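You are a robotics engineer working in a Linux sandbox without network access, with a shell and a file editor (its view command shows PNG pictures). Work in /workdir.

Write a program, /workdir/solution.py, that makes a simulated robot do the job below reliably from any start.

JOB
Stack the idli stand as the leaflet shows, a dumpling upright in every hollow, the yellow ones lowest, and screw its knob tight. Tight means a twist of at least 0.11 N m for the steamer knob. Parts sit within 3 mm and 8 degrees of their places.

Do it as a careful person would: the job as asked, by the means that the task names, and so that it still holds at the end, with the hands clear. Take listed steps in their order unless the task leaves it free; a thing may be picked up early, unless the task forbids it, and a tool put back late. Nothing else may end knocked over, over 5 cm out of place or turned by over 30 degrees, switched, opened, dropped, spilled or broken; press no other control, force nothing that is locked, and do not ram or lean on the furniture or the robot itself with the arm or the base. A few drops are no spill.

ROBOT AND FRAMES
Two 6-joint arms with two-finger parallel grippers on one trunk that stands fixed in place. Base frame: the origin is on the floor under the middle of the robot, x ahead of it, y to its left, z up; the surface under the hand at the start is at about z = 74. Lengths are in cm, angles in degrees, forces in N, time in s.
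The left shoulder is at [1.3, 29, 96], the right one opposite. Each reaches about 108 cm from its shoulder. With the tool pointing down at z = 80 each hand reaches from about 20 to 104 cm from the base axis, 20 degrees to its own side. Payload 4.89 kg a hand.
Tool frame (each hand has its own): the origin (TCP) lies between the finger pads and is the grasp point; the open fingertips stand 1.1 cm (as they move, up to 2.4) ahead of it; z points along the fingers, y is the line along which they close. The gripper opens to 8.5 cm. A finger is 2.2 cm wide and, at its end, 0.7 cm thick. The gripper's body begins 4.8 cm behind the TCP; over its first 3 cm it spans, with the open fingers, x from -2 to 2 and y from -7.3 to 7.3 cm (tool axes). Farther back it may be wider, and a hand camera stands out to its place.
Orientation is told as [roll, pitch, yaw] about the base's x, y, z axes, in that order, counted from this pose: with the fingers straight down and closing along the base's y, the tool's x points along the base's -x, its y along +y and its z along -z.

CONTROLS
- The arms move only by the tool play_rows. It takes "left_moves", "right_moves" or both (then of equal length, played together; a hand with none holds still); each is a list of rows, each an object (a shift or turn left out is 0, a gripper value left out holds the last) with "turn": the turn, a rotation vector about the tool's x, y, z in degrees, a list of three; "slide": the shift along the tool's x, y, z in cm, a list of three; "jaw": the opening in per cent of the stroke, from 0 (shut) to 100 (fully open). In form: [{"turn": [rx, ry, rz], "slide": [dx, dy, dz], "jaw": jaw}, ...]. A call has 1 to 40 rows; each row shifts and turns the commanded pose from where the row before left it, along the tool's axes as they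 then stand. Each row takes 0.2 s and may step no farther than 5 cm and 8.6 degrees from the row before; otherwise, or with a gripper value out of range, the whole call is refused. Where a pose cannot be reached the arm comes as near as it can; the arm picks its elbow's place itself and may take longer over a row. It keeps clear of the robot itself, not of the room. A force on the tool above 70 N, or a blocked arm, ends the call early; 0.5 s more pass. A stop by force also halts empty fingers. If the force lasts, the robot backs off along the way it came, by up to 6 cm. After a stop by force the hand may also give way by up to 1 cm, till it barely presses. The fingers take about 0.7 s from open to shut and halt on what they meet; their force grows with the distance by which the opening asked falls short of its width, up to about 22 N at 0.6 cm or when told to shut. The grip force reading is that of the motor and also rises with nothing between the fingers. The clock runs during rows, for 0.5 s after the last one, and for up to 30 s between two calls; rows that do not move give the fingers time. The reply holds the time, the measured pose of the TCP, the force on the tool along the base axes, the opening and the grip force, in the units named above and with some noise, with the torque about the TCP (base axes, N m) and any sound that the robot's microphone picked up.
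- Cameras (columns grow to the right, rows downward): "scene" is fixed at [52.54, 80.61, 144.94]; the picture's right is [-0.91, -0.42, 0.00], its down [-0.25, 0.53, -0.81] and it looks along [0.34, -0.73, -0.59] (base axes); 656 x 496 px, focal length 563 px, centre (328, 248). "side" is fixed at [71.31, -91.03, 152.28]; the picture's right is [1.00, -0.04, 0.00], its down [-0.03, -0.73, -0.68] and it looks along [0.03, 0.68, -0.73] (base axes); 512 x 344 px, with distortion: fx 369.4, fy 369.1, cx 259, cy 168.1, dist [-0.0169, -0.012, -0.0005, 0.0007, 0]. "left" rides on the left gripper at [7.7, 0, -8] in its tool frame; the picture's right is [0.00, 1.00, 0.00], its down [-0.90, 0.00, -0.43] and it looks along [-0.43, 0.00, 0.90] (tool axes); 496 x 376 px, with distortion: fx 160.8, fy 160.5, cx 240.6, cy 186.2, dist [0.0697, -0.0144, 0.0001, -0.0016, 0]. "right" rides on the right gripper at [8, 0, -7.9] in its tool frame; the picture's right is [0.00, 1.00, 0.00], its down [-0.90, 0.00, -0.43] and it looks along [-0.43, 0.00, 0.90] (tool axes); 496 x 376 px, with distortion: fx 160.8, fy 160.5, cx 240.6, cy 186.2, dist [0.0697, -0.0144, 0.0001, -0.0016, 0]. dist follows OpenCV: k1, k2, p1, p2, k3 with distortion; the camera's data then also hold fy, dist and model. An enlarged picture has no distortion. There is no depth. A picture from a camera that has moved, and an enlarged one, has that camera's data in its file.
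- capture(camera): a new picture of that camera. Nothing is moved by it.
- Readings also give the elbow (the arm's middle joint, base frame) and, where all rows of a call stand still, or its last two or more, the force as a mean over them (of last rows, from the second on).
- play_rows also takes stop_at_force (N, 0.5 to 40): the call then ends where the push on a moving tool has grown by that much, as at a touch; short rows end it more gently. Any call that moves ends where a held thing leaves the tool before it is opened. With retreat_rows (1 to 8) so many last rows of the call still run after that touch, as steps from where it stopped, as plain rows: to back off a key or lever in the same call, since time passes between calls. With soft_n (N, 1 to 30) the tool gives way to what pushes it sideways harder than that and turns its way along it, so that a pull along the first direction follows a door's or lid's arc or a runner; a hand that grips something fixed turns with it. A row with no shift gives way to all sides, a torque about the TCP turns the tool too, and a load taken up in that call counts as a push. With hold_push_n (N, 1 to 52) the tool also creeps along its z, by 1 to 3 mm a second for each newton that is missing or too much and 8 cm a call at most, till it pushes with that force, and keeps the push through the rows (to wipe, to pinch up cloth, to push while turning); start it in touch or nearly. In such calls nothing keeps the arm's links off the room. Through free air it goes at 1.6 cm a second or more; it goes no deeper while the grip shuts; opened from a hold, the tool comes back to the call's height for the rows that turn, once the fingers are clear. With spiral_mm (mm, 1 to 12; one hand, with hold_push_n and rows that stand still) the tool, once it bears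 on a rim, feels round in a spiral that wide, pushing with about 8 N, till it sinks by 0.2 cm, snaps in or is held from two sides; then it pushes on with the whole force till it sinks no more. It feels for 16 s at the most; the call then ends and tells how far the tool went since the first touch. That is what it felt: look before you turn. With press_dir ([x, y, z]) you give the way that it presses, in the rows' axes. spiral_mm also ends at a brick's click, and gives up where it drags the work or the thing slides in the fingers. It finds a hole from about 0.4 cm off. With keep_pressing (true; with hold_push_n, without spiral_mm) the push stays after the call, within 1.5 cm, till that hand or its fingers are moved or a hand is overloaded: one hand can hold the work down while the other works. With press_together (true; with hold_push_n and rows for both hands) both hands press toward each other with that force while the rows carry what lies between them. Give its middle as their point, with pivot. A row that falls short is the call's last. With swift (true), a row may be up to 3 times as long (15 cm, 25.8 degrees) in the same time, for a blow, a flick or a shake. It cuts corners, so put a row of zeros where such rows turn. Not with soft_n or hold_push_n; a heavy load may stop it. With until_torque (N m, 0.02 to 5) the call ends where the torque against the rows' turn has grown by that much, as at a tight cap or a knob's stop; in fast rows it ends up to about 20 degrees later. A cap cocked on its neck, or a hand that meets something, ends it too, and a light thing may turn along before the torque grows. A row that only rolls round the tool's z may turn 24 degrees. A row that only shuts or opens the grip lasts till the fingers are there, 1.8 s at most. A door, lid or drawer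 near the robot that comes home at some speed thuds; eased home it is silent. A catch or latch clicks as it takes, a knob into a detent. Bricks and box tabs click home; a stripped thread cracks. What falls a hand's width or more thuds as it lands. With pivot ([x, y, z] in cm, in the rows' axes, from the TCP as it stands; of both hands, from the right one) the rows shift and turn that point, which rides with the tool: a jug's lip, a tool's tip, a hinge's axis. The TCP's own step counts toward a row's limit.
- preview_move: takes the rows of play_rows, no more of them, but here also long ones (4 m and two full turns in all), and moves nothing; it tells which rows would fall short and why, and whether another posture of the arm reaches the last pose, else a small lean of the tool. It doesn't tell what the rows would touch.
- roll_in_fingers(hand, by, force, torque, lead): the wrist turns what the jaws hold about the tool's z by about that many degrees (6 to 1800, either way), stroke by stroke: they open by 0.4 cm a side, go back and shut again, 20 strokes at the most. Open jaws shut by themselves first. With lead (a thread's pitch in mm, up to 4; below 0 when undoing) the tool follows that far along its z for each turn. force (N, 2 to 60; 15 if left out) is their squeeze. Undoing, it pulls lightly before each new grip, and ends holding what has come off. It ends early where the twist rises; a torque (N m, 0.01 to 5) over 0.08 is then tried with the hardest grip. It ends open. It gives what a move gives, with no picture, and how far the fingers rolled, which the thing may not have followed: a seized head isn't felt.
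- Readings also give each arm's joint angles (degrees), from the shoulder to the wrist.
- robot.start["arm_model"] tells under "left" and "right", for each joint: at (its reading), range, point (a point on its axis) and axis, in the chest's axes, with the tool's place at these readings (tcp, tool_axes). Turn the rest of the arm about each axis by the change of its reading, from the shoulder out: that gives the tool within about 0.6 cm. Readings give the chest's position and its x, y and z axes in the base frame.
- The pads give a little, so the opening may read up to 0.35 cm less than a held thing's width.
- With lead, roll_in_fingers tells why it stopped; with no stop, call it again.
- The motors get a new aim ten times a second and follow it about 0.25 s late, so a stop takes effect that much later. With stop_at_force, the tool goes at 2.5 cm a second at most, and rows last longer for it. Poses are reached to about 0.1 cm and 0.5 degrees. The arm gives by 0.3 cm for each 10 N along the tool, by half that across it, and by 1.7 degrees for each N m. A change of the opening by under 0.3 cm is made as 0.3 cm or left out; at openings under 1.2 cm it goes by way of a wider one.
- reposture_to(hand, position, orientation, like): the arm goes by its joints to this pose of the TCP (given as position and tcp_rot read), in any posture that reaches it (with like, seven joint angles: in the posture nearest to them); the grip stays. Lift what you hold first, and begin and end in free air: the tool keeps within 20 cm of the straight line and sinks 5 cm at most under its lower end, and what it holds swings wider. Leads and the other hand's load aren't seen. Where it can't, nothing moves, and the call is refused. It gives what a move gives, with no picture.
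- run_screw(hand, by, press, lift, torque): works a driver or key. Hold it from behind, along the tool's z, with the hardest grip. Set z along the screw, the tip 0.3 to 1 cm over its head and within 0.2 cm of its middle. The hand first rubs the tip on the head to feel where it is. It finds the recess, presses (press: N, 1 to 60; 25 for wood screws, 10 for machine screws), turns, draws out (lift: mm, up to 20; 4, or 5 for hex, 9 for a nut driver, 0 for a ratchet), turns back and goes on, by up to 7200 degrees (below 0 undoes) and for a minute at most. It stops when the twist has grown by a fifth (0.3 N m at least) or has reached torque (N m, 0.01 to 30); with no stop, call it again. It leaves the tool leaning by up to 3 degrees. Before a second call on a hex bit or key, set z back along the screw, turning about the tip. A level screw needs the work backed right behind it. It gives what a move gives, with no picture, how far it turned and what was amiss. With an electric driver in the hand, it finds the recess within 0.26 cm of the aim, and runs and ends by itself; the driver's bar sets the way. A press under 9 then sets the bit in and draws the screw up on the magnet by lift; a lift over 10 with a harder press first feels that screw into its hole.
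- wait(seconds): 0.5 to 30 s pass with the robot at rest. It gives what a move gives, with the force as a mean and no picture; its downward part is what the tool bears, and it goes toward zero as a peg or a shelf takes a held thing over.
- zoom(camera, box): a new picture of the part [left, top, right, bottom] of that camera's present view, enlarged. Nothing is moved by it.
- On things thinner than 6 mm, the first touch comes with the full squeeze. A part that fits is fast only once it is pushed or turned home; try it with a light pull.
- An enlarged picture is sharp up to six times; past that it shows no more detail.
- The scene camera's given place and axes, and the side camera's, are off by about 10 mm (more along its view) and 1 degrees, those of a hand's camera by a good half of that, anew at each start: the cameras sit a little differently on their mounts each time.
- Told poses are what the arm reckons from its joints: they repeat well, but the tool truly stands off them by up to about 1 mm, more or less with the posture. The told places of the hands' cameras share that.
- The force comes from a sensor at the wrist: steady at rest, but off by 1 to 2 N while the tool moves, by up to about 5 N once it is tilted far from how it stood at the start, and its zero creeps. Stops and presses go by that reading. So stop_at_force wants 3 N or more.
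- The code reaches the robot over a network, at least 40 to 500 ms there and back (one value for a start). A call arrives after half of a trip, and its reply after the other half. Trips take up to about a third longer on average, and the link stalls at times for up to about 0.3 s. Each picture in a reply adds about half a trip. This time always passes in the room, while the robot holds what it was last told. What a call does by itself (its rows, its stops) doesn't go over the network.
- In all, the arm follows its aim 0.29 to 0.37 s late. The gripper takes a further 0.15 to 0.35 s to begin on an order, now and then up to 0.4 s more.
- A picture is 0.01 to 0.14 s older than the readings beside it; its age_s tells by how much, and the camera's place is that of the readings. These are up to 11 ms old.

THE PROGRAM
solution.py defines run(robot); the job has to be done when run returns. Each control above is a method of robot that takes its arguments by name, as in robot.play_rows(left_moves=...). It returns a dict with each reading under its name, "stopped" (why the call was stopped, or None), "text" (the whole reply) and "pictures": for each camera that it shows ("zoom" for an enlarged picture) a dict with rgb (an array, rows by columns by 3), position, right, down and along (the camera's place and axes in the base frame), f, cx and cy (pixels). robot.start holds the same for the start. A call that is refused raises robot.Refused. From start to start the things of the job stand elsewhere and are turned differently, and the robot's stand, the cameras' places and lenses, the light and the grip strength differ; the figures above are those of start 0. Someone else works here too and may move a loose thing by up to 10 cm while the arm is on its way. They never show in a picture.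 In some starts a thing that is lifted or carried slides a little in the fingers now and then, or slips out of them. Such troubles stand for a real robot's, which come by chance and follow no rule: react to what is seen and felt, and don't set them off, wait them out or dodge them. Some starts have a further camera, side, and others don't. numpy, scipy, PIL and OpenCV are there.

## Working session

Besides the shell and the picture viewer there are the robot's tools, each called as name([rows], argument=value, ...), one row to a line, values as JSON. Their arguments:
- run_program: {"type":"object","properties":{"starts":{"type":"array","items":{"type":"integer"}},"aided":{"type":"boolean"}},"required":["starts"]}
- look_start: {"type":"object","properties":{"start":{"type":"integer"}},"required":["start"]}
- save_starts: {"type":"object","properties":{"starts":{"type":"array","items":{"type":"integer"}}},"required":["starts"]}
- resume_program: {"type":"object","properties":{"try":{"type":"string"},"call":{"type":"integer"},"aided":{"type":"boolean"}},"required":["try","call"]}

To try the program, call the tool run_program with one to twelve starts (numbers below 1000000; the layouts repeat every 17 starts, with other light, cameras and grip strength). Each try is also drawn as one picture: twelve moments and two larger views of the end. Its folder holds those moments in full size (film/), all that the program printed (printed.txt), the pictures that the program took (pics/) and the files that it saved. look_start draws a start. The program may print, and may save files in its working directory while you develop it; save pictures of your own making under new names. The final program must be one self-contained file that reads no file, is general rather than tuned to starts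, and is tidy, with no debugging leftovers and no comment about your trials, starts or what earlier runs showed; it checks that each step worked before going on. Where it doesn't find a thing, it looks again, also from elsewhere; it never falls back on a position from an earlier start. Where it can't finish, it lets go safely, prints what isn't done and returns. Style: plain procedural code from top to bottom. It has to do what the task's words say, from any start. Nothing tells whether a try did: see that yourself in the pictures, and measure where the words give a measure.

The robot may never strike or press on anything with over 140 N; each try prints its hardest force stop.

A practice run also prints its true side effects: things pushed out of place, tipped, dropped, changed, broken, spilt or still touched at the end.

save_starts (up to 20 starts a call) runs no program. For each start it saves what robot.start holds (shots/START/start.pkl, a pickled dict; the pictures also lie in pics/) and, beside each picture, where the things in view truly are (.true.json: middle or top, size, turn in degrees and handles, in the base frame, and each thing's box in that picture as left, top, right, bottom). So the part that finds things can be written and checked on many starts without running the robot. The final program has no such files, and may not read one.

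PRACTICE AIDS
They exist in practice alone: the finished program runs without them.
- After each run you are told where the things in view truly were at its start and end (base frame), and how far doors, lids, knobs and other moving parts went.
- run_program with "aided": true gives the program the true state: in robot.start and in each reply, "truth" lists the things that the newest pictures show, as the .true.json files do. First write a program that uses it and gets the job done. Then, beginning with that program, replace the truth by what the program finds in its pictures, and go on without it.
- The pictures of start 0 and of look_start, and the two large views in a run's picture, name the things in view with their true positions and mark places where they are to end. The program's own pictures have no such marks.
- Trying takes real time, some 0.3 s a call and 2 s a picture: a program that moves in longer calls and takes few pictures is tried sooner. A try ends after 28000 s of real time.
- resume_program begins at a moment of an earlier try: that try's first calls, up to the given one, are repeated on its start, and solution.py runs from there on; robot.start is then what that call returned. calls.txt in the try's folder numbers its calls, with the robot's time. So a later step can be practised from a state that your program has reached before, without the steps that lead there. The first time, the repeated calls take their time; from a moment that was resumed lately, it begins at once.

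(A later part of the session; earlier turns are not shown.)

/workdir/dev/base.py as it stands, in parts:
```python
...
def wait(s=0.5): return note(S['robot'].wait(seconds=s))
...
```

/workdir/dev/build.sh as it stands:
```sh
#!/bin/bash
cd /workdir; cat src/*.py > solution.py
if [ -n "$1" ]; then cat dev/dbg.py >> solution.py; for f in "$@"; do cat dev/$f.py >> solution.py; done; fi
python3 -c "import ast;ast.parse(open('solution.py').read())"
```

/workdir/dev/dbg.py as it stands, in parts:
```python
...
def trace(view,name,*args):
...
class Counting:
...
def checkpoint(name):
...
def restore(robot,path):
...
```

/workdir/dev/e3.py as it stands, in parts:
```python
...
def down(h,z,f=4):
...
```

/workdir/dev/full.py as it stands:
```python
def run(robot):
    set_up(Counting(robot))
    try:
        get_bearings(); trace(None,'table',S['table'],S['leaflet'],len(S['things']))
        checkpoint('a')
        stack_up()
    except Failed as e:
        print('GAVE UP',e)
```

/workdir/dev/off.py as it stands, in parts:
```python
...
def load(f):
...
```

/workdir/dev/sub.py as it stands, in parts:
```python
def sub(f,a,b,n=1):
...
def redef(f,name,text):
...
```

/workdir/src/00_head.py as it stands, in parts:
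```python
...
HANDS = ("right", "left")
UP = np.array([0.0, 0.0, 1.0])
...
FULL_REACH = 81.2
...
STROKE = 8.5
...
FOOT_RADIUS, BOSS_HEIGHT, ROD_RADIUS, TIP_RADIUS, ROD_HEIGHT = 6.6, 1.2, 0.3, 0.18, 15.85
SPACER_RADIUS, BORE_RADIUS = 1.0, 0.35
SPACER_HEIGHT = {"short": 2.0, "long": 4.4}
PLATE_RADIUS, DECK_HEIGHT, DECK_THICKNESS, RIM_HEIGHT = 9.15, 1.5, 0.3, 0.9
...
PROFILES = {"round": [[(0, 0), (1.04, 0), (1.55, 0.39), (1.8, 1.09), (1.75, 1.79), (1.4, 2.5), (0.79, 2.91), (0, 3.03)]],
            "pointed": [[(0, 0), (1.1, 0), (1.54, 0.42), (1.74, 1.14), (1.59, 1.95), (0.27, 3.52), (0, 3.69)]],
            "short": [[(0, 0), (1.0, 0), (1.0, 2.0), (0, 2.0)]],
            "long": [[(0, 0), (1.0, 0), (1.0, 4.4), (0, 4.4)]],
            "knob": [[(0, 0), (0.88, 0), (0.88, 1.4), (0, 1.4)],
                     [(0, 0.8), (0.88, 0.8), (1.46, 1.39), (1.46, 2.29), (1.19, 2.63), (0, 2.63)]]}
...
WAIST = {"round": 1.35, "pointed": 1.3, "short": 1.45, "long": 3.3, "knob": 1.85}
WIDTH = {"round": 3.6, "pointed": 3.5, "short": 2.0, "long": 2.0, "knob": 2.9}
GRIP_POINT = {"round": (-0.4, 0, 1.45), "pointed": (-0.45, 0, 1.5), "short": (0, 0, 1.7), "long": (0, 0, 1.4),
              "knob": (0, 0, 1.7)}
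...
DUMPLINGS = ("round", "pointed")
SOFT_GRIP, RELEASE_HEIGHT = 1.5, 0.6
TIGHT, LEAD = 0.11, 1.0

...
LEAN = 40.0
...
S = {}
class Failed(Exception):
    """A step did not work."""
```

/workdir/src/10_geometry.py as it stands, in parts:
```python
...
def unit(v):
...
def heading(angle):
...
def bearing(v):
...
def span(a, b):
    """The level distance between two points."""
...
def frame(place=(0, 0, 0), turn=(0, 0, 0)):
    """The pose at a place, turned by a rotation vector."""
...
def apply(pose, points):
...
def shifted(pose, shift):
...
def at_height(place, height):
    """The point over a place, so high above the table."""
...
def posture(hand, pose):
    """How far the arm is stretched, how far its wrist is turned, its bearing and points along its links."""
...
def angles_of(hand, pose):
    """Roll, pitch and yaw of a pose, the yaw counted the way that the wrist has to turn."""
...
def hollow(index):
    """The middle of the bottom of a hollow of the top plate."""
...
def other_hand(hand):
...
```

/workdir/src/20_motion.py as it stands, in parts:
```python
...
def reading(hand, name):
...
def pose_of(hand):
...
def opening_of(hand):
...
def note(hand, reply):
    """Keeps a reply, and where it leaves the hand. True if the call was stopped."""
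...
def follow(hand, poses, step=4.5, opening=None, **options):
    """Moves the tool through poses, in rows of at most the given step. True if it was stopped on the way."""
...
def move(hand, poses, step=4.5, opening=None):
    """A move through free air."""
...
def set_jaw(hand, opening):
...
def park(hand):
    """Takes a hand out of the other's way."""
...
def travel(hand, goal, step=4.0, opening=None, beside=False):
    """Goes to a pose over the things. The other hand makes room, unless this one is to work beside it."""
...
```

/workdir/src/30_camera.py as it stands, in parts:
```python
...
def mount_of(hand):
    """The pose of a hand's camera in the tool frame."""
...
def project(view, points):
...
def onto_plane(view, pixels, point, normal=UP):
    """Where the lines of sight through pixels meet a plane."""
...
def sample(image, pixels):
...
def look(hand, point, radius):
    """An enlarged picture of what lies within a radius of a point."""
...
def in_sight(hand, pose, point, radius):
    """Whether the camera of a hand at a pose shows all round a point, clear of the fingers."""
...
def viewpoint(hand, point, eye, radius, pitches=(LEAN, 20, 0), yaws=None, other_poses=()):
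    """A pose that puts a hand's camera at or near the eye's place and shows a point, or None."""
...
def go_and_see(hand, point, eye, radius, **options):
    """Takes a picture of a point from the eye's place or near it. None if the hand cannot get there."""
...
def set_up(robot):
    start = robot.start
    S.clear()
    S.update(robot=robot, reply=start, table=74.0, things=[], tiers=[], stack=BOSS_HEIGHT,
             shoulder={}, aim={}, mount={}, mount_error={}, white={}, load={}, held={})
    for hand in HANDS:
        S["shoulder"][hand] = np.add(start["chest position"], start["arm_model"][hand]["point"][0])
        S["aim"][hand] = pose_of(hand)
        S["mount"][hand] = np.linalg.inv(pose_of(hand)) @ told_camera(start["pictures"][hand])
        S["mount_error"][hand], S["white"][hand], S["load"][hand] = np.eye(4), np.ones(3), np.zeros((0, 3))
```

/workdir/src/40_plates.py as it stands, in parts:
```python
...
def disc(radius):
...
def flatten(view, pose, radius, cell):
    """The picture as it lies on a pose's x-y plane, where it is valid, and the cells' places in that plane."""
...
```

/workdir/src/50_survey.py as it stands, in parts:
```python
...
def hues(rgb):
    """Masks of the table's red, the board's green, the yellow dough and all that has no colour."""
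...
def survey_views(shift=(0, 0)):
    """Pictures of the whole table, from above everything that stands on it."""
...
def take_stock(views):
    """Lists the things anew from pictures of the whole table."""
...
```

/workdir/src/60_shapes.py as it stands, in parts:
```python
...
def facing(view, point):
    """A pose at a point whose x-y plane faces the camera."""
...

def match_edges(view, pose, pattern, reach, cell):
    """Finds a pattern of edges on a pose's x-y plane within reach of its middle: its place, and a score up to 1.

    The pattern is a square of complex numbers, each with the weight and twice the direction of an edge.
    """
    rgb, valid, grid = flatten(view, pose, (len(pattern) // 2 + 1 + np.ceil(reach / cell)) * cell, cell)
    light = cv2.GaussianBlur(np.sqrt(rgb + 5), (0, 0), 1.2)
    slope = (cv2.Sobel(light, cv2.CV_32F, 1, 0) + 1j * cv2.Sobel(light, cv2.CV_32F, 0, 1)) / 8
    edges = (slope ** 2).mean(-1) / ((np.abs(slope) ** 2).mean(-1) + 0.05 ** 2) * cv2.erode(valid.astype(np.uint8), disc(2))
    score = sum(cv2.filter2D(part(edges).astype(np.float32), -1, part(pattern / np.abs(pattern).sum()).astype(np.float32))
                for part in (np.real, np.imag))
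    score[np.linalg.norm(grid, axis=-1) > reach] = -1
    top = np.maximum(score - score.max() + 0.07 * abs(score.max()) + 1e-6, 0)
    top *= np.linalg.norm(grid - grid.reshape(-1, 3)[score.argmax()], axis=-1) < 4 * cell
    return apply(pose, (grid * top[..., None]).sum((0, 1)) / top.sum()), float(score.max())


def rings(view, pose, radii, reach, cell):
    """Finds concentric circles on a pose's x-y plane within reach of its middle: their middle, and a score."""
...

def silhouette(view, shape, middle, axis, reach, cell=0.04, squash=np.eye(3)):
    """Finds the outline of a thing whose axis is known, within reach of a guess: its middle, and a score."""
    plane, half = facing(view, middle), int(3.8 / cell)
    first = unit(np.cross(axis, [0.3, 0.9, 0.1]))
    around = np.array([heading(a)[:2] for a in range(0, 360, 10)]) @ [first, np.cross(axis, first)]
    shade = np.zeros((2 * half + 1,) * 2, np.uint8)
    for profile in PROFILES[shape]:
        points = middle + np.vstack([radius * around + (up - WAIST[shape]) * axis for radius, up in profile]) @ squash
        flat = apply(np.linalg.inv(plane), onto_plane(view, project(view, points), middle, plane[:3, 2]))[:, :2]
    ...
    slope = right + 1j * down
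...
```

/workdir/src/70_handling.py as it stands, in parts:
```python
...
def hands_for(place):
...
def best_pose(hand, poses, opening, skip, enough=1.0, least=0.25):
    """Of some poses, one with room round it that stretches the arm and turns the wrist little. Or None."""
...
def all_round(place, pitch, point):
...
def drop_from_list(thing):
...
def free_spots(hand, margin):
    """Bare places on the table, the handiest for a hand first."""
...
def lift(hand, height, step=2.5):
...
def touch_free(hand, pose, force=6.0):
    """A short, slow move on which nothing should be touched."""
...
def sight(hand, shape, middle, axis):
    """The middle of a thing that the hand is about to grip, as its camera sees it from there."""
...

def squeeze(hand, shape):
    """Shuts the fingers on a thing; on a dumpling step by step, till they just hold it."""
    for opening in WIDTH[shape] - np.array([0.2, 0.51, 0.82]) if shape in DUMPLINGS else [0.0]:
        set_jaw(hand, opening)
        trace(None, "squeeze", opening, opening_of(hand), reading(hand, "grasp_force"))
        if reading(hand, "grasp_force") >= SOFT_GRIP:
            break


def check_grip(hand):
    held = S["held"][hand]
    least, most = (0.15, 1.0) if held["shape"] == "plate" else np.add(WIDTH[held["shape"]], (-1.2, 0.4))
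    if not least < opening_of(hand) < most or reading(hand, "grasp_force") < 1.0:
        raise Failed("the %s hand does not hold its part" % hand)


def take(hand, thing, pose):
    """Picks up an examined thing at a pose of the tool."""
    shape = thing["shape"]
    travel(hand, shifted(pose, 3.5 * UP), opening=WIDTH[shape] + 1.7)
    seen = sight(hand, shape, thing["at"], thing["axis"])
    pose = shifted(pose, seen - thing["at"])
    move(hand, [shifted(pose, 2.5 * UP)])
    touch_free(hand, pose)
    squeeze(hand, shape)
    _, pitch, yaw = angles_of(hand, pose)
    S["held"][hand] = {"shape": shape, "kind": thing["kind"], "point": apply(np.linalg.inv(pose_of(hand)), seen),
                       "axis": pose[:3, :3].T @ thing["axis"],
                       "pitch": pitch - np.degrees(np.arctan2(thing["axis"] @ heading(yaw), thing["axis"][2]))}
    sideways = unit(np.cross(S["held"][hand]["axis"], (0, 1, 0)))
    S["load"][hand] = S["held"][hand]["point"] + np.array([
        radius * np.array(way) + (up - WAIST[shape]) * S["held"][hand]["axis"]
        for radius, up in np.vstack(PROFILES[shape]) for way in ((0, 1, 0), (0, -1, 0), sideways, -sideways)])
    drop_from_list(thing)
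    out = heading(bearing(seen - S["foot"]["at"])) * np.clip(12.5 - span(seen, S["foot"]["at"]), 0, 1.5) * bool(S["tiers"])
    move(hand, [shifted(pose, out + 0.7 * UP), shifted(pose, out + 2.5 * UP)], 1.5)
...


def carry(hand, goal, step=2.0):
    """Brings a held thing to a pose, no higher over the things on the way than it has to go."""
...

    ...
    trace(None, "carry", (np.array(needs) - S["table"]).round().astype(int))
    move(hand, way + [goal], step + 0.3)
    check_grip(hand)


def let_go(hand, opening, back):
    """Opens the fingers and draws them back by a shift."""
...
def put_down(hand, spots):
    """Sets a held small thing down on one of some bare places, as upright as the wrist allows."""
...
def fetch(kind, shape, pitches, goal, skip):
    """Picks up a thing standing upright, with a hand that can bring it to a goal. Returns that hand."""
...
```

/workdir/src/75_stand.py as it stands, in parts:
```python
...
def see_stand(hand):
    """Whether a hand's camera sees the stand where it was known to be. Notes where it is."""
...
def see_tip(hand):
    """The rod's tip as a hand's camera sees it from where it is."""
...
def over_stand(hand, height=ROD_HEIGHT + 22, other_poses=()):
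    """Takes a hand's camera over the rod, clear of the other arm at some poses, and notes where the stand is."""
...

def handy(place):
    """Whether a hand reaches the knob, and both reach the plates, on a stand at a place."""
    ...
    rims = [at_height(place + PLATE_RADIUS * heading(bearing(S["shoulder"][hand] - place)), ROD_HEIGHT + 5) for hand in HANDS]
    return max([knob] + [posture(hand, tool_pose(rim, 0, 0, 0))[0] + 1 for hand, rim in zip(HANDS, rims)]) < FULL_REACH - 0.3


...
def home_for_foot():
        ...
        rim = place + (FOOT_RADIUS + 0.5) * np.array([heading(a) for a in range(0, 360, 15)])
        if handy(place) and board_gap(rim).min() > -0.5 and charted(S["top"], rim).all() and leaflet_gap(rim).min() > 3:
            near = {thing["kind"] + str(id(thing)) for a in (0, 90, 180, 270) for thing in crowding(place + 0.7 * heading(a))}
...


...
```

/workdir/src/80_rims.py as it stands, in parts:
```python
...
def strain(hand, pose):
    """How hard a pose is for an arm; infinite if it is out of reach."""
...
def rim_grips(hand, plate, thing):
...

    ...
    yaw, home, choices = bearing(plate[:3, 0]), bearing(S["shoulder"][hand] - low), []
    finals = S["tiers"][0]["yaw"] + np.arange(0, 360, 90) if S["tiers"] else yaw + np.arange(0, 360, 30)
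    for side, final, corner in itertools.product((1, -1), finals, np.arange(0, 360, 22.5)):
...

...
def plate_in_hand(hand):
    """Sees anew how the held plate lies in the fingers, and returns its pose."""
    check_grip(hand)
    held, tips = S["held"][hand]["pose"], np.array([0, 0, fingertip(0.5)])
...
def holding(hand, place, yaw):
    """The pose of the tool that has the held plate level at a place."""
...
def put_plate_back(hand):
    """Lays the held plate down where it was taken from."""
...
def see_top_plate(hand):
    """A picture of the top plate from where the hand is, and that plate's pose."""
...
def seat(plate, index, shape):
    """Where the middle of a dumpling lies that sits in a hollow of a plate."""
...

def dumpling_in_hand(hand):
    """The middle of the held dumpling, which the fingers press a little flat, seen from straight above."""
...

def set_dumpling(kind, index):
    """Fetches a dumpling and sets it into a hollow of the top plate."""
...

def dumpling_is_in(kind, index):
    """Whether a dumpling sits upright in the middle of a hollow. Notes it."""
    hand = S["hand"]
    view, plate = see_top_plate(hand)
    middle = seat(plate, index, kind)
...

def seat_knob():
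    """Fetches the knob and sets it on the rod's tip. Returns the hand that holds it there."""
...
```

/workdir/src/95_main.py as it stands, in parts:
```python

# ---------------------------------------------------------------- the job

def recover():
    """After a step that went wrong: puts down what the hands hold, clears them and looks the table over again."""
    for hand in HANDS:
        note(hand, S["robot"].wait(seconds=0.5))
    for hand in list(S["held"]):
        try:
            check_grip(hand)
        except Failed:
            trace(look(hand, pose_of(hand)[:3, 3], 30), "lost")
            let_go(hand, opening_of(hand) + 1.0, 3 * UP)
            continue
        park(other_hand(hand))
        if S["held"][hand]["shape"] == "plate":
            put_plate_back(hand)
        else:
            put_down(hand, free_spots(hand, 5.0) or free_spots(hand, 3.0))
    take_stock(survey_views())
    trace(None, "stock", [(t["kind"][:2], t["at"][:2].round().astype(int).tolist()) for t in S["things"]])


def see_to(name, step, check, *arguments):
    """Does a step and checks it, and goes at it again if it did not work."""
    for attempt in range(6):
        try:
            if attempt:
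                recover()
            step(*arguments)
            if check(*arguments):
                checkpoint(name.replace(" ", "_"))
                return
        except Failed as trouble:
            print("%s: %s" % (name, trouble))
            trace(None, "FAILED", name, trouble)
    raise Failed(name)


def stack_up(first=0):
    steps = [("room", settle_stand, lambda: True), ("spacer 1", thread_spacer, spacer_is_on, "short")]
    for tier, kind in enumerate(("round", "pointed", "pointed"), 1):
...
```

```bash
cd /workdir; python3 - <<'E'
exec(open('dev/sub.py').read())
sub('00','SOFT_GRIP, RELEASE_HEIGHT = 1.5, 0.6\nTIGHT, LEAD = 0.11, 1.0','SOFT_GRIP, RELEASE_HEIGHT, TIP_OVER_WAIST = 3.475, 0.6, 2.2\nFINAL_TWIST, LEAD = 0.2, 1.0')
redef('60','match_edges','''
def edge_field(view, pose, radius, cell):
    """The edges on a pose's x-y plane, and the cells' places. An edge is a complex number with twice its direction."""
    rgb, valid, grid = flatten(view, pose, radius, cell)
    light = cv2.GaussianBlur(np.sqrt(rgb + 5), (0, 0), 1.2)
    slope = (cv2.Sobel(light, cv2.CV_32F, 1, 0) + 1j * cv2.Sobel(light, cv2.CV_32F, 0, 1)) / 8
    return (slope ** 2).mean(-1) / ((np.abs(slope) ** 2).mean(-1) + 0.05 ** 2) * cv2.erode(valid.astype(np.uint8), disc(2)), grid


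def match_edges(view, pose, pattern, reach, cell):
    """Finds a square pattern of edges on a pose's x-y plane within reach of its middle: its place, and a score up to 1."""
    edges, grid = edge_field(view, pose, (len(pattern) // 2 + 1 + np.ceil(reach / cell)) * cell, cell)
    score = sum(cv2.filter2D(part(edges).astype(np.float32), -1, part(pattern / np.abs(pattern).sum()).astype(np.float32))
                for part in (np.real, np.imag))
    score[np.linalg.norm(grid, axis=-1) > reach] = -1
    top = np.maximum(score - score.max() + 0.07 * abs(score.max()) + 1e-6, 0)
    top *= np.linalg.norm(grid - grid.reshape(-1, 3)[score.argmax()], axis=-1) < 4 * cell
    return apply(pose, (grid * top[..., None]).sum((0, 1)) / top.sum()), float(score.max())


def pleats(view, tip, reach):
    """Finds where the pleats of a pointed dumpling meet, within reach of a guess: that place, and a score."""
    ticks = np.arange(-1.08, 1.1, 0.04)
    places = ticks + 1j * ticks[:, None]
    band = (np.abs(places) > 0.3) * (np.abs(places) < 1.1) / np.maximum(np.abs(places), 0.3)
    return match_edges(view, facing(view, tip), -band * np.exp(2j * np.angle(places)), reach, 0.04)
''')
sub('60',''', cell=0.04, squash=np.eye(3)):''',', cell=0.04):')
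sub('60',''' for radius, up in profile]) @ squash''',' for radius, up in profile])')
redef('70','squeeze','''
def squeeze(hand, shape):
    """Shuts the fingers on a thing. A dumpling is only just held, a trifle more firmly each time a step is tried again."""
    for opening in SOFT_GRIP - 0.02 * min(2, S["attempt"]) + np.array([0.33, 0]) if shape in DUMPLINGS else [0.0]:
        set_jaw(hand, opening)
    trace(None, "squeeze", opening_of(hand), reading(hand, "grasp_force"))


def dumpling_in_hand(hand):
    """Whether the camera shows a dumpling between the fingers. Notes where it lies there, and how it looks."""
    held, tool = S["held"][hand], pose_of(hand)
    middle, axis = apply(tool, held["point"]), tool[:3, :3] @ held["axis"]
    view = look(hand, middle, 3.4)
    if "edges" in held and held["shape"] == "pointed":
        seen, score = match_edges(view, facing(view, middle), held["edges"], 0.9, 0.04)
        least = 0.17
    else:
        seen, score = silhouette(view, held["shape"], middle, axis, 0.9)
        least = max(0.25, silhouette(view, held["shape"], held["from"], axis, 0.5)[1] * (span(middle, held["from"]) < 4))
    trace(view, "held dumpling", middle, (seen - middle) @ tool[:3, :3], score, least, opening_of(hand))
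    if score < least:
        return False
    edges, grid = edge_field(view, facing(view, seen), 2.0, 0.04)
    held.update(point=apply(np.linalg.inv(tool), seen), edges=edges * (np.linalg.norm(grid, axis=-1) < 1.95))
    return True


def holds(hand):
    """Whether a hand still has what it took."""
    shape = S["held"][hand]["shape"]
    if shape in DUMPLINGS:
        return dumpling_in_hand(hand)
    least, most = (0.15, 1.0) if shape == "plate" else np.add(WIDTH[shape], (-0.5, 0.4))
    return least < opening_of(hand) < most and reading(hand, "grasp_force") > 1.0
''')
redef('70','check_grip','''
def check_grip(hand):
    if not holds(hand):
        raise Failed("the %s hand does not hold its part" % hand)


def grasp(hand, thing):
    """Shuts the fingers, which stand round a small thing, and notes how they hold it."""
    shape, tool = thing["shape"], pose_of(hand)
    _, pitch, yaw = angles_of(hand, tool)
    point, axis = apply(np.linalg.inv(tool), thing["at"]) * [1, 0, 1], tool[:3, :3].T @ thing["axis"]
    S["held"][hand] = {"shape": shape, "kind": thing["kind"], "point": point, "axis": axis, "from": thing["at"],
                       "pitch": pitch - np.degrees(np.arctan2(thing["axis"] @ heading(yaw), thing["axis"][2]))}
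    sideways = unit(np.cross(axis, (0, 1, 0)))
    S["load"][hand] = point + np.array([radius * np.array(way) + (up - WAIST[shape]) * axis for radius, up in np.vstack(PROFILES[shape])
                                        for way in ((0, 1, 0), (0, -1, 0), sideways, -sideways)])
    drop_from_list(thing)
    squeeze(hand, shape)
''')
redef('70','take','''
def take(hand, thing, pose):
    """Picks up an examined thing at a pose of the tool."""
    travel(hand, shifted(pose, 3.5 * UP), opening=WIDTH[thing["shape"]] + 1.7)
    seen = sight(hand, thing["shape"], thing["at"], thing["axis"])
    pose, thing["at"] = shifted(pose, seen - thing["at"]), seen
    move(hand, [shifted(pose, 2.5 * UP)])
    touch_free(hand, pose)
    grasp(hand, thing)
    out = heading(bearing(seen - S["foot"]["at"])) * np.clip(12.5 - span(seen, S["foot"]["at"]), 0, 1.5) * bool(S["tiers"])
    move(hand, [shifted(pose, out + 0.7 * UP), shifted(pose, out + 3.0 * UP)], 1.5)
    check_grip(hand)
''')
sub('70','''    move(hand, way + [goal], step + 0.3)
    check_grip(hand)
''','''    move(hand, way + [goal], step + 0.3)
''')
sub('30','stack=BOSS_HEIGHT,','stack=BOSS_HEIGHT, attempt=0,')
redef('80','dumpling_in_hand','')
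redef('80','set_dumpling','''
def release_in_hollow(hand, index):
    """Lowers the held dumpling from above into a hollow, lets it go and draws the hand up."""
    held = S["held"][hand]
    _, plate = see_top_plate(hand)
    check_grip(hand)
    pose = shifted(S["aim"][hand], seat(plate, index, held["shape"]) + RELEASE_HEIGHT * UP - apply(pose_of(hand), held["point"]))
    move(hand, [shifted(pose, 1.5 * UP)], 1.5)
    if not follow(hand, [pose], 0.4, stop_at_force=3.5):
        follow(hand, [pose])
    let_go(hand, SOFT_GRIP + 0.45, 3.5 * UP)
    move(hand, [shifted(S["aim"][hand], 3 * UP)], opening=STROKE)


def in_hollow(hand, kind, index):
    """The upright dumpling that a hand's camera sees in a hollow from where it is, and how far off the middle. Or None."""
    middle = seat(see_top_plate(hand)[1], index, kind)
    view = look(hand, middle, 3.6)
    seen, score = silhouette(view, kind, middle, UP, 0.8)
    seen = onto_plane(view, project(view, seen), middle)
    if kind == "round":
        upright = score > 0.55 and sample(hues(view["rgb"])["yellow"].astype(np.uint8), project(view, seen)[None, None]).all()
    else:
        tip, star = pleats(view, seen + TIP_OVER_WAIST * UP, 0.3)
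        upright = score > 0.35 and star > 0.22
        trace(None, "star", star, tip - seen)
    trace(view, "set", middle, seen - middle, score, upright)
    return ({"kind": kind, "shape": kind, "axis": UP, "at": seen}, span(seen, middle)) if upright else None


def lift_from_hollow(hand, thing, index):
    """Takes hold of a dumpling that sits off its hollow's middle, with a finger on either side of the way it is off."""
    off, opening = unit((thing["at"] - hollow(index)) * [1, 1, 0]), SOFT_GRIP + 0.55
    poses = all_round(thing["at"] + RELEASE_HEIGHT * UP, LEAN, GRIP_POINT[thing["shape"]])
    for askew in (0.35, 0.7, 1.1):
        pose = best_pose(hand, [pose for pose in poses if abs(pose[:3, 1] @ off) < askew], opening, "hollow", least=0.0)
        if pose is not None:
            break
    else:
        raise Failed("there is no room to grip a dumpling in its hollow")
    travel(hand, shifted(pose, 3.5 * UP), opening=opening)
    found = in_hollow(hand, thing["kind"], index)
    pose = shifted(pose, (found[0] if found else thing)["at"] - thing["at"])
    move(hand, [shifted(pose, 2 * UP)])
    if follow(hand, [pose], 0.3, stop_at_force=3.0):
        lift(hand, 0.1)
    grasp(hand, found[0] if found else thing)
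    lift(hand, 4.5, 1.5)


def set_dumpling(kind, index):
    """Fetches a dumpling and sets it into a hollow of the top plate, again and again till it sits in the middle."""
    hand = fetch(kind, kind, (LEAN, 50), hollow(index), "hollow")
    held, place = S["held"][hand], hollow(index) + (WAIST[kind] + RELEASE_HEIGHT) * UP
    pose = best_pose(hand, all_round(place, held["pitch"], held["point"]), SOFT_GRIP + 0.45, "hollow", least=0.0)
    if pose is None:
        raise Failed("there is no room to set a dumpling into its hollow")
    carry(hand, shifted(pose, 4 * UP))
    release_in_hollow(hand, index)
    for allowed in (0.2, 0.22, 0.25, 0.3):
        found = in_hollow(hand, kind, index)
        if found is None:
            raise Failed("no upright dumpling is in the hollow")
        if found[1] < allowed:
            S["tiers"][-1]["filled"].append(index)
            return
        lift_from_hollow(hand, found[0], index)
        release_in_hollow(hand, index)
    raise Failed("a dumpling does not stay in the middle of its hollow")
''')
redef('80','dumpling_is_in','''
def dumpling_is_in(kind, index):
    return index in S["tiers"][-1]["filled"]
''')
E
grep -n 'carry(' src/*.py
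```

```text
src/70_handling.py:272:def carry(hand, goal, step=2.0):
src/70_handling.py:308:                carry(hand, shifted(pose, 2 * UP))
src/75_stand.py:130:        carry(hand, shifted(hover, 2.6 * heading(bearing(-hover[:3, 2]))))
src/80_rims.py:97:    carry(hand, holding(hand, plate[:3, 3] + 3 * UP, bearing(plate[:3, 0])), 1.7)
src/80_rims.py:105:    carry(hand, holding(hand, hover + 2 * UP, yaw), 1.7)
src/80_rims.py:137:        carry(hand, shifted(hover, 13 * heading(bearing(hover[:3, 3] - tip))), 1.7)
src/80_rims.py:247:    carry(hand, shifted(pose, 4 * UP))
src/80_rims.py:276:        carry(hand, min(poses, key=lambda pose: abs(posture(hand, pose)[1]) + 50 * max(0, posture(hand, pose)[0] - 78)))
```

```bash
cd /workdir; python3 - <<'E'
exec(open('dev/sub.py').read())
redef('80','set_dumpling','''
def set_dumpling(kind, index):
    """Fetches a dumpling and sets it into a hollow of the top plate."""
    hand = fetch(kind, kind, (LEAN, 50), hollow(index), "hollow")
    held, place = S["held"][hand], hollow(index) + (WAIST[kind] + RELEASE_HEIGHT) * UP
    pose = best_pose(hand, all_round(place, held["pitch"], held["point"]), SOFT_GRIP + 0.45, "hollow", least=0.0)
    if pose is None:
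        raise Failed("there is no room to set a dumpling into its hollow")
    carry(hand, shifted(pose, 4 * UP))
    release_in_hollow(hand, index)
''')
redef('80','dumpling_is_in','''
def dumpling_is_in(kind, index):
    """Whether a dumpling sits upright in a hollow. Sets it anew while it is off the middle, and notes it."""
    hand = camera_over(hollow(index), 3.6)
    for allowed in (0.2, 0.22, 0.25, np.inf):
        found = in_hollow(hand, kind, index)
        if found is None:
            return False
        if found[1] < allowed:
            S["tiers"][-1]["filled"].append(index)
            return True
        lift_from_hollow(hand, found[0], index)
        release_in_hollow(hand, index)
''')
sub('80','''def in_hollow(hand''','''def camera_over(point, radius):
    """The hand whose camera looks down on a point of the stand. One goes there if none is."""
    for hand in HANDS:
        if span((pose_of(hand) @ mount_of(hand))[:3, 3], point) < 2 and in_sight(hand, pose_of(hand), point, radius):
            return hand
    for hand in hands_for(point):
        pose = viewpoint(hand, point, at_height(point, ROD_HEIGHT + 18), radius)
        if pose is not None:
            travel(hand, pose, opening=STROKE)
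            return hand
    raise Failed("no hand can look down on the stand")


def in_hollow(hand''')
redef('80','seat_knob','''
def push(hand, force, rows=({},) * 5, **options):
    """Plays rows while the tool pushes ahead with a force."""
    note(hand, S["robot"].play_rows(**{hand + "_moves": list(rows)}, hold_push_n=force, **options))


def feel_down(hand, pose):
    """Lowers the held knob from a pose till it bears on something. Returns the tool's height there."""
    move(hand, [shifted(S["aim"][hand], UP * max(0.0, pose[2, 3] + 0.3 - S["aim"][hand][2, 3])), shifted(pose, 0.3 * UP)], 1.5)
    move(hand, [pose])
    follow(hand, [shifted(pose, -1.5 * UP)], 0.15, stop_at_force=3.5)
    push(hand, 5)
    trace(None, "feel", pose_of(hand)[:3, 3] - pose[:3, 3], reading(hand, "force"))
    return pose_of(hand)[2, 3]


def roll_knob(hand, by):
    """Rolls the knob along its thread. True if it has become hard to turn."""
    stopped = note(hand, S["robot"].roll_in_fingers(hand=hand, by=by, force=20, torque=0.15, lead=LEAD * np.sign(by)))
    trace(None, "roll", S["reply"]["text"].split("fingers rolled")[-1].replace("\\n", " "), pose_of(hand)[:3, 3])
    return stopped


def start_knob():
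    """Sets the knob on the rod, makes sure that it sinks over the tip, and gives it its first turns."""
    hand = fetch("knob", "knob", (0,), at_height(S["foot"]["at"], ROD_HEIGHT - 3), "rod")
    point = S["held"][hand]["point"]
    for _ in range(3):
        poses = all_round(at_height(S["foot"]["at"], ROD_HEIGHT + WAIST["knob"] + 1.5), 0, point + [3.5, 0, 0])
        carry(hand, min(poses, key=lambda pose: strain(hand, pose) + strain(hand, pose @ frame((3.5, 0, 0))) + abs(posture(hand, pose)[1]) / 9))
        check_grip(hand)
        if see_stand(hand):
            break
    else:
        raise Failed("the stand was not found")
    tip, middle = see_tip(hand), apply(pose_of(hand), point)
    view = look(hand, middle, 3.0)
    seen, score = silhouette(view, "knob", middle, UP, 0.8)
    trace(view, "held knob", (seen - middle) @ pose_of(hand)[:3, :3], score, point)
    if score < 0.3 or np.linalg.norm(seen - middle) > 0.35:
        raise Failed("the knob does not sit straight in the fingers")
    pose = shifted(S["aim"][hand], tip + (WAIST["knob"] + 0.5) * UP - middle)
    on_tip = feel_down(hand, pose @ frame((0, 0.6, 0)))
    if feel_down(hand, pose) > on_tip - 0.15:
        push(hand, 8, spiral_mm=3)
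        trace(None, "spiral", pose_of(hand)[:3, 3] - pose[:3, 3], reading(hand, "force"))
        if pose_of(hand)[2, 3] > on_tip - 0.15:
            raise Failed("the knob did not go on the rod")
    roll_knob(hand, 600)
    let_go(hand, WIDTH["knob"] + 1.7, 3.5 * UP)


def knob_height():
    """How far the knob stands above the top spacer, seen at a slant. None if it is not on the rod."""
    hand = hands_for(S["foot"]["at"])[0]
    middle = at_height(S["foot"]["at"], S["stack"] + WAIST["knob"])
    eye = middle + 20 * heading(bearing(S["shoulder"][hand] - middle)) + 18 * UP
    if go_and_see(hand, middle, eye, PLATE_RADIUS, pitches=(-15, -30, 0)) is None:
        raise Failed("the knob cannot be seen from the side")
    middle = at_height(see_top_plate(hand)[1][:3, 3], S["stack"] + WAIST["knob"])
    view = look(hand, middle, 3.4)
    seen, score = silhouette(view, "knob", middle + 0.3 * UP, UP, 0.7)
    seen = onto_plane(view, project(view, seen), middle, heading(bearing(eye - middle)))
    trace(view, "knob height", seen - middle, score)
    return seen[2] - middle[2] if score > 0.45 else None


def knob_is_on():
    return knob_height() is not None


def tighten_knob():
    """Screws the knob down. For the last twist the hand presses on it, so that the stand does not turn along."""
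    hand = hands_for(S["foot"]["at"])[0]
    over_stand(hand)
    middle = at_height(S["foot"]["at"], S["stack"] + 0.4 + WAIST["knob"])
    pose = min(all_round(middle, 0, GRIP_POINT["knob"]), key=lambda pose: abs(posture(hand, pose)[1]))
    travel(hand, shifted(pose, 2.5 * UP), opening=WIDTH["knob"] + 1.7)
    view = look(hand, middle, 3.4)
    seen, score = silhouette(view, "knob", middle, UP, 0.9)
    trace(view, "knob there", (seen - middle) @ pose[:3, :3], score)
    if score < 0.35 or np.linalg.norm(seen - middle) > 0.6:
        raise Failed("the knob is not on the rod")
    touch_free(hand, pose)
    if S["attempt"]:
        roll_knob(hand, -270)
    S["twist"] = 0.0
    if any(roll_knob(hand, by) for by in (1800, 900)):
        if posture(hand, pose_of(hand))[1] < -40:
            move(hand, [S["aim"][hand] @ frame(turn=-90 * UP)])
        rest = reading(hand, "torque")[2]
        set_jaw(hand, 0.0)
        push(hand, 12)
        for _ in range(10):
            push(hand, 12, [{"turn": [0, 0, 2.5]}] * 3)
            S["twist"] = reading(hand, "torque")[2] - rest
            trace(None, "twist", S["twist"], rest, reading(hand, "force"))
            if S["twist"] > FINAL_TWIST:
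                break
    let_go(hand, WIDTH["knob"] + 1.7, 4 * UP)


def knob_is_tight():
    height = knob_height() if S.get("twist", 0.0) > FINAL_TWIST else None
    return height is not None and height < 0.35
''')
sub('80','''    finals = S["tiers"][0]["yaw"]''','''    finals = S["tiers"][-1]["yaw"]''')
sub('80','''    carry(hand, holding(hand, plate[:3, 3] + 3 * UP, bearing(plate[:3, 0])), 1.7)
''','''    carry(hand, holding(hand, plate[:3, 3] + 3 * UP, bearing(plate[:3, 0])), 1.7)
    plate_in_hand(hand)
''')
sub('75','''        carry(hand, shifted(hover, 2.6 * heading(bearing(-hover[:3, 2]))))
''','''        carry(hand, shifted(hover, 2.6 * heading(bearing(-hover[:3, 2]))))
        check_grip(hand)
''')
open('src/95_main.py','w').write('''

# ---------------------------------------------------------------- the job

def empty_hands():
    """Puts down on the table what the hands hold."""
    for hand in HANDS:
        note(hand, S["robot"].wait(seconds=0.5))
    for hand, held in list(S["held"].items()):
        if held["shape"] not in DUMPLINGS and not holds(hand):
            trace(look(hand, pose_of(hand)[:3, 3], 30), "lost")
            let_go(hand, opening_of(hand) + 1.0, 3 * UP)
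            continue
        park(other_hand(hand))
        if held["shape"] == "plate":
            put_plate_back(hand)
        else:
            put_down(hand, free_spots(hand, 5.0) or free_spots(hand, 3.0))


def see_to(name, step, check, *arguments):
    """Does a step and checks it. If it did not work, looks the table over and goes at it again. True once it is done."""
    for S["attempt"] in range(6):
        try:
            if S["attempt"]:
                empty_hands()
                if "foot" in S:
                    take_stock(survey_views())
                    trace(None, "stock", [(t["kind"][:2], t["at"][:2].round().astype(int).tolist()) for t in S["things"]])
                if check is not None and check(*arguments):
                    return True
            step(*arguments)
            if check is None or check(*arguments):
                return True
            raise Failed("it is not as it should be")
        except (Failed, S["robot"].Refused) as trouble:
            print("%s: %s" % (name, trouble))
            trace(None, "FAILED", name, trouble)
    return False


def leaflet_steps():
    """The steps of the job in their order, each with its name, its check and what both are told."""
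    steps = [("finding the parts", get_bearings, None), ("room for the stand", settle_stand, None),
             ("spacer 1", thread_spacer, spacer_is_on, "short")]
    for tier, kind in enumerate(("round", "pointed", "pointed"), 1):
        steps.append(("plate %d" % tier, thread_plate, plate_is_on))
        for count, index in enumerate((0, 2, 1, 3), 1):
            steps.append(("dumpling %d of plate %d" % (count, tier), set_dumpling, dumpling_is_in, kind, index))
        steps.append(("spacer %d" % (tier + 1), thread_spacer, spacer_is_on, "long" if tier < 3 else "short"))
    return steps + [("knob", start_knob, knob_is_on), ("tightening", tighten_knob, knob_is_tight)]


def run(robot):
    set_up(robot)
    steps = leaflet_steps()
    while steps and see_to(*steps[0]):
        steps.pop(0)
    try:
        empty_hands()
        for hand in HANDS:
            park(hand)
    except (Failed, robot.Refused) as trouble:
        print("clearing the hands: %s" % trouble)
    if steps:
        print("Not done: " + ", ".join(step[0] for step in steps))
''')
open('dev/full.py','w').write('''
_see_to=see_to; _set_up=set_up
def see_to(name,*a):
    ok=_see_to(name,*a)
    if ok: checkpoint(name.replace('dumpling ','d').replace(' of plate ','p').replace(' ','_'))
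    return ok
def set_up(robot): _set_up(Counting(robot))
''')
E
cat > dev/k4.py <<'E'
def run(robot):
    restore(robot,'/workdir/runs/022_start40/state_spacer_4.pkl'); S['attempt']=0
    for s in leaflet_steps()[-2:]: print(see_to(*s))
    park('right')
E
dev/build.sh full k4
```

```text
(no output)
```

resume_program(try="022_start40", call=868)

```text
start 40: the program ran to its end; ended at 1761 s after 53 calls; force stops 0; side effects: none; picture: runs/034_start40/film.png
truly, at the start (base frame, cm): steamer foot middle [96.7, -11.8, 81.9], turned 169.0 degrees; short spacer middle [84.4, -3.5, 75.0], turned 81.0 degrees; steamer plate middle [72.0, 7.0, 75.2], turned -90.0 degrees; round dumpling middle [72.7, -22.2, 75.5], turned -135.0 degrees; round dumpling middle [73.3, -67.1, 75.5], turned -49.0 degrees; round dumpling middle [94.9, -33.5, 75.5], turned -180.0 degrees; round dumpling middle [89.6, -25.1, 75.5], turned 123.0 degrees; long spacer middle [63.9, -6.4, 76.2], turned 174.0 degrees; steamer plate middle [76.7, 29.4, 75.2], turned -75.0 degrees; pointed dumpling middle [68.6, -43.7, 76.8], turned 60.0 degrees; pointed dumpling middle [70.2, -15.8, 75.8], turned -77.0 degrees; pointed dumpling middle [96.0, -56.8, 75.8], turned 98.0 degrees; pointed dumpling middle [82.5, -59.8, 75.8], turned -38.0 degrees; long spacer middle [64.5, -22.3, 76.2], turned 97.0 degrees; steamer plate middle [92.0, 14.0, 75.2], turned -50.0 degrees; pointed dumpling middle [77.4, -16.2, 75.8], turned 82.0 degrees
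truly, at the end (base frame, cm): steamer foot middle [87.6, -9.9, 81.9], turned 169.0 degrees; steamer plate middle [87.6, -9.9, 77.2], turned -90.0 degrees; round dumpling middle [91.3, -6.2, 77.8], turned 172.0 degrees; round dumpling middle [83.9, -13.6, 77.8], turned 148.0 degrees; round dumpling middle [83.9, -6.2, 77.8], turned 131.0 degrees; steamer plate middle [87.6, -9.9, 86.6], turned -92.0 degrees; pointed dumpling middle [84.0, -6.2, 87.5], turned 119.0 degrees; pointed dumpling middle [83.8, -13.8, 87.5], turned 118.0 degrees; pointed dumpling middle [91.5, -6.4, 87.5], turned 41.0 degrees; steamer plate middle [87.7, -9.9, 81.9], turned -92.0 degrees; pointed dumpling middle [84.1, -6.1, 82.8], turned -122.0 degrees; pointed dumpling middle [91.0, -13.8, 87.5], turned 141.0 degrees; pointed dumpling middle [83.9, -13.3, 82.8], turned 58.0 degrees; pointed dumpling middle [91.6, -6.4, 82.8], turned -108.0 degrees; short spacer middle [87.7, -9.9, 87.9], turned 140.0 degrees; steamer knob middle [87.6, -9.9, 90.3], turned 20.0 degrees
True
True
```

```bash
cd /workdir; cut -c1-220 runs/034_start40/log.txt
```

```text
1 c875 t1521 rests [ 89.46 -34.91  75.64] [(0.79, 'knob', 0, 1.8), (0.59, 'knob', 180, 1.7), (0.55, 'knob', 180, 0.7)]
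3 c877 t1526 sight knob [0.04 0.09 0.  ] 0.75
4 c881 t1532 squeeze 2.88 27.7
5 c882 t1533 carry [ 7  7  7  7  7  7  7  7  7  7  7  7  7  7 10 11 11 11 13 14 14 14 18 18 19 19 19 19 19 19 19 19 20 20 20 21 21 21]
6 c885 t1543 stand [0.11 0.01 0.  ] 0.78
7 c886 t1543 tip [-0.    0.01  0.  ] 0.68
8 c887 t1543 held knob [-0.07  0.08 -0.06] 0.49 [-0.03 -0.    1.67]
9 c890 t1546 REPLY play_rows stopped in row 8 (right hand): the force on the tool changed by as muc [] [(2.88, 28.3, [0.4, -0.1, 0.2]), (3.05, 0.1, [0.6, 0.3, -0.4])]
10 c891 t1550 feel [ 0.02 -0.05 -0.47] [0.2 0.2 5.1]
11 c894 t1553 REPLY play_rows stopped in row 7 (right hand): the force on the tool changed by as muc [] [(2.88, 27.2, [0.2, 1.2, -0.8]), (3.05, 0.1, [0.3, 0.3, -0.3])]
12 c895 t1556 feel [-0.03  0.06 -0.88] [-0.8  2.5  4.7]
13 c896 t1609 roll : 600.0 strokes: 5 [87.65 -9.9  92.8 ]
14 c901 t1614 top plate 0.58 [0.08 0.1  0.04] 87.13 0.37
15 c902 t1614 knob height [-0.    0.01  0.36] 0.85
16 c902 t1614 CHECKPOINT knob
17 c902 t1614 over 3
18 c904 t1618 stand [-0.16 -0.09  0.  ] 0.96
19 c906 t1622 knob there [0.01 0.09 0.01] 0.81
20 c909 t1693 roll : 1050.0 strokes: 7 [87.59 -9.92 92.5 ]
21 c910 t1693 REPLY roll_in_fingers the twist at the wrist rose to the torque asked for [] [(4.15, 0.0, [1.1, -0.2, -1.2]), (3.05, 0.0, [-0.1, 0.1, 0.3])]
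22 c910 t1743 roll : 485.0 strokes: 5 stopped: the twist at the wrist rose to the torque asked for [87.61 -9.89 92.39]
23 c914 t1751 twist 0.26 -0.03 [ 1.6 -0.6 11. ]
24 c919 t1757 top plate 0.61 [0.07 0.05 0.01] 87.01 0.31
25 c920 t1757 knob height [-0.01  0.01  0.03] 0.79
26 c920 t1757 CHECKPOINT tightening
```

```bash
cd /workdir; python3 - <<'E'
exec(open('dev/sub.py').read())
sub('80','if any(roll_knob(hand, by) for by in (1800, 900)):','if any(roll_knob(hand, 900) for _ in range(4)):')
sub('75','def handy(place):','def handy(place, margin=0.3):')
sub('75','< FULL_REACH - 0.3','< FULL_REACH - margin')
sub('75','if handy(place) and board_gap','if handy(place, 1.3) and board_gap')
sub('95','''             ("spacer 1", thread_spacer, spacer_is_on, "short")]''','''             ("spacer 1", thread_spacer, spacer_is_on, "short"), ("room for the plates", settle_stand, None)]''')
E
grep -h 'spacer on' runs/0*/log.txt | cut -c1-60 | tr '\n' ';'
cat > /tmp/a4.py <<'E'
exec(open('/workdir/dev/off.py').read())
for f in sorted(glob.glob('runs/022_start40/v*_tier_side.pkl')):
    v=load(f); plate,kind=v['args']; c=plate[:3,3]
    print(f[-18:-14],[(round(rings(v,frame(c+h*UP),[0.98],0.3,0.02)[1],2),round(silhouette(v,sh,c+WAIST[sh]*UP,UP,0.3)[1],2)) for sh,h in SPACER_HEIGHT.items()])
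for i,(f,st,sh) in enumerate(zip(sorted(glob.glob('runs/022_start40/v*_spacer_on.pkl')),(1.2,3.5,8.2,12.9),('short','long','long','short'))):
    v=load(f); s,_=pickle.load(open('runs/022_start40/state_spacer_%d.pkl'%(i+1),'rb')); c=s['foot']['at']*[1,1,0]+[0,0,s['table']+st]
    print(f[-18:-14],round(rings(v,frame(c+SPACER_HEIGHT[sh]*UP),[0.98],0.3,0.02)[1],2),round(silhouette(v,sh,c+WAIST[sh]*UP,UP,0.3)[1],2))
E
python3 /tmp/a4.py
```

```text
10 c75 t150 spacer on ;21 c89 t168 spacer on 0.49 0.19;53 c163 t312 spacer on 0.55 0.37;21 c90 t169 spacer on 0.51 0.25;22 c89 t169 spacer on 0.54 0.24;46 c136 t262 spacer on 0.46 0.41;176 c425 t759 spacer on 0.62 0.43;293 c683 t1201 spacer on 0.57 0.37;385 c868 t1511 spacer on 0.70 0.38;v110 [(-0.11, 0.03), (0.09, 0.1)]
v111 [(-0.08, 0.1), (-0.09, 0.07)]
v161 [(-0.08, 0.21), (0.06, 0.14)]
v162 [(0.01, 0.15), (0.02, 0.16)]
v234 [(-0.03, 0.14), (0.08, 0.12)]
v235 [(0.0, 0.11), (-0.07, 0.1)]
v279 [(-0.02, 0.18), (0.14, 0.14)]
v280 [(0.01, 0.15), (0.08, 0.23)]
v340 [(0.01, 0.17), (0.14, 0.17)]
v341 [(-0.0, 0.19), (0.02, 0.16)]
v371 [(-0.01, 0.21), (0.26, 0.15)]
v372 [(-0.01, 0.19), (0.07, 0.21)]
v046 0.46 0.41
v176 0.62 0.56
v293 0.57 0.45
v385 0.7 0.52
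```

```bash
cd /workdir; python3 - <<'E'
exec(open('dev/sub.py').read())
redef('75','spacer_is_on','''
def spacer_is_on(shape):
    """Whether a spacer lies on the stack, seen at a slant. Notes the stack's new height."""
    hand = hands_for(S["foot"]["at"])[0]
    over_stand(hand)
    top, middle = (at_height(S["foot"]["at"], S["stack"] + height) for height in (SPACER_HEIGHT[shape], WAIST[shape]))
    eye = at_height(top + 16 * heading(bearing(S["shoulder"][hand] - top)), ROD_HEIGHT + 20)
    view = go_and_see(hand, top, eye, 3.5, pitches=(0, 20, -15))
    if view is None:
        raise Failed("the stand cannot be seen from the side")
    scores = rings(view, frame(top), [SPACER_RADIUS - 0.02], 0.3, 0.02)[1], silhouette(view, shape, middle, UP, 0.3)[1]
    trace(view, "spacer on", scores)
    if np.mean(scores) < 0.3:
        return False
    S["stack"] += SPACER_HEIGHT[shape]
    return True
''')
E
dev/build.sh full
```

```text
(no output)
```

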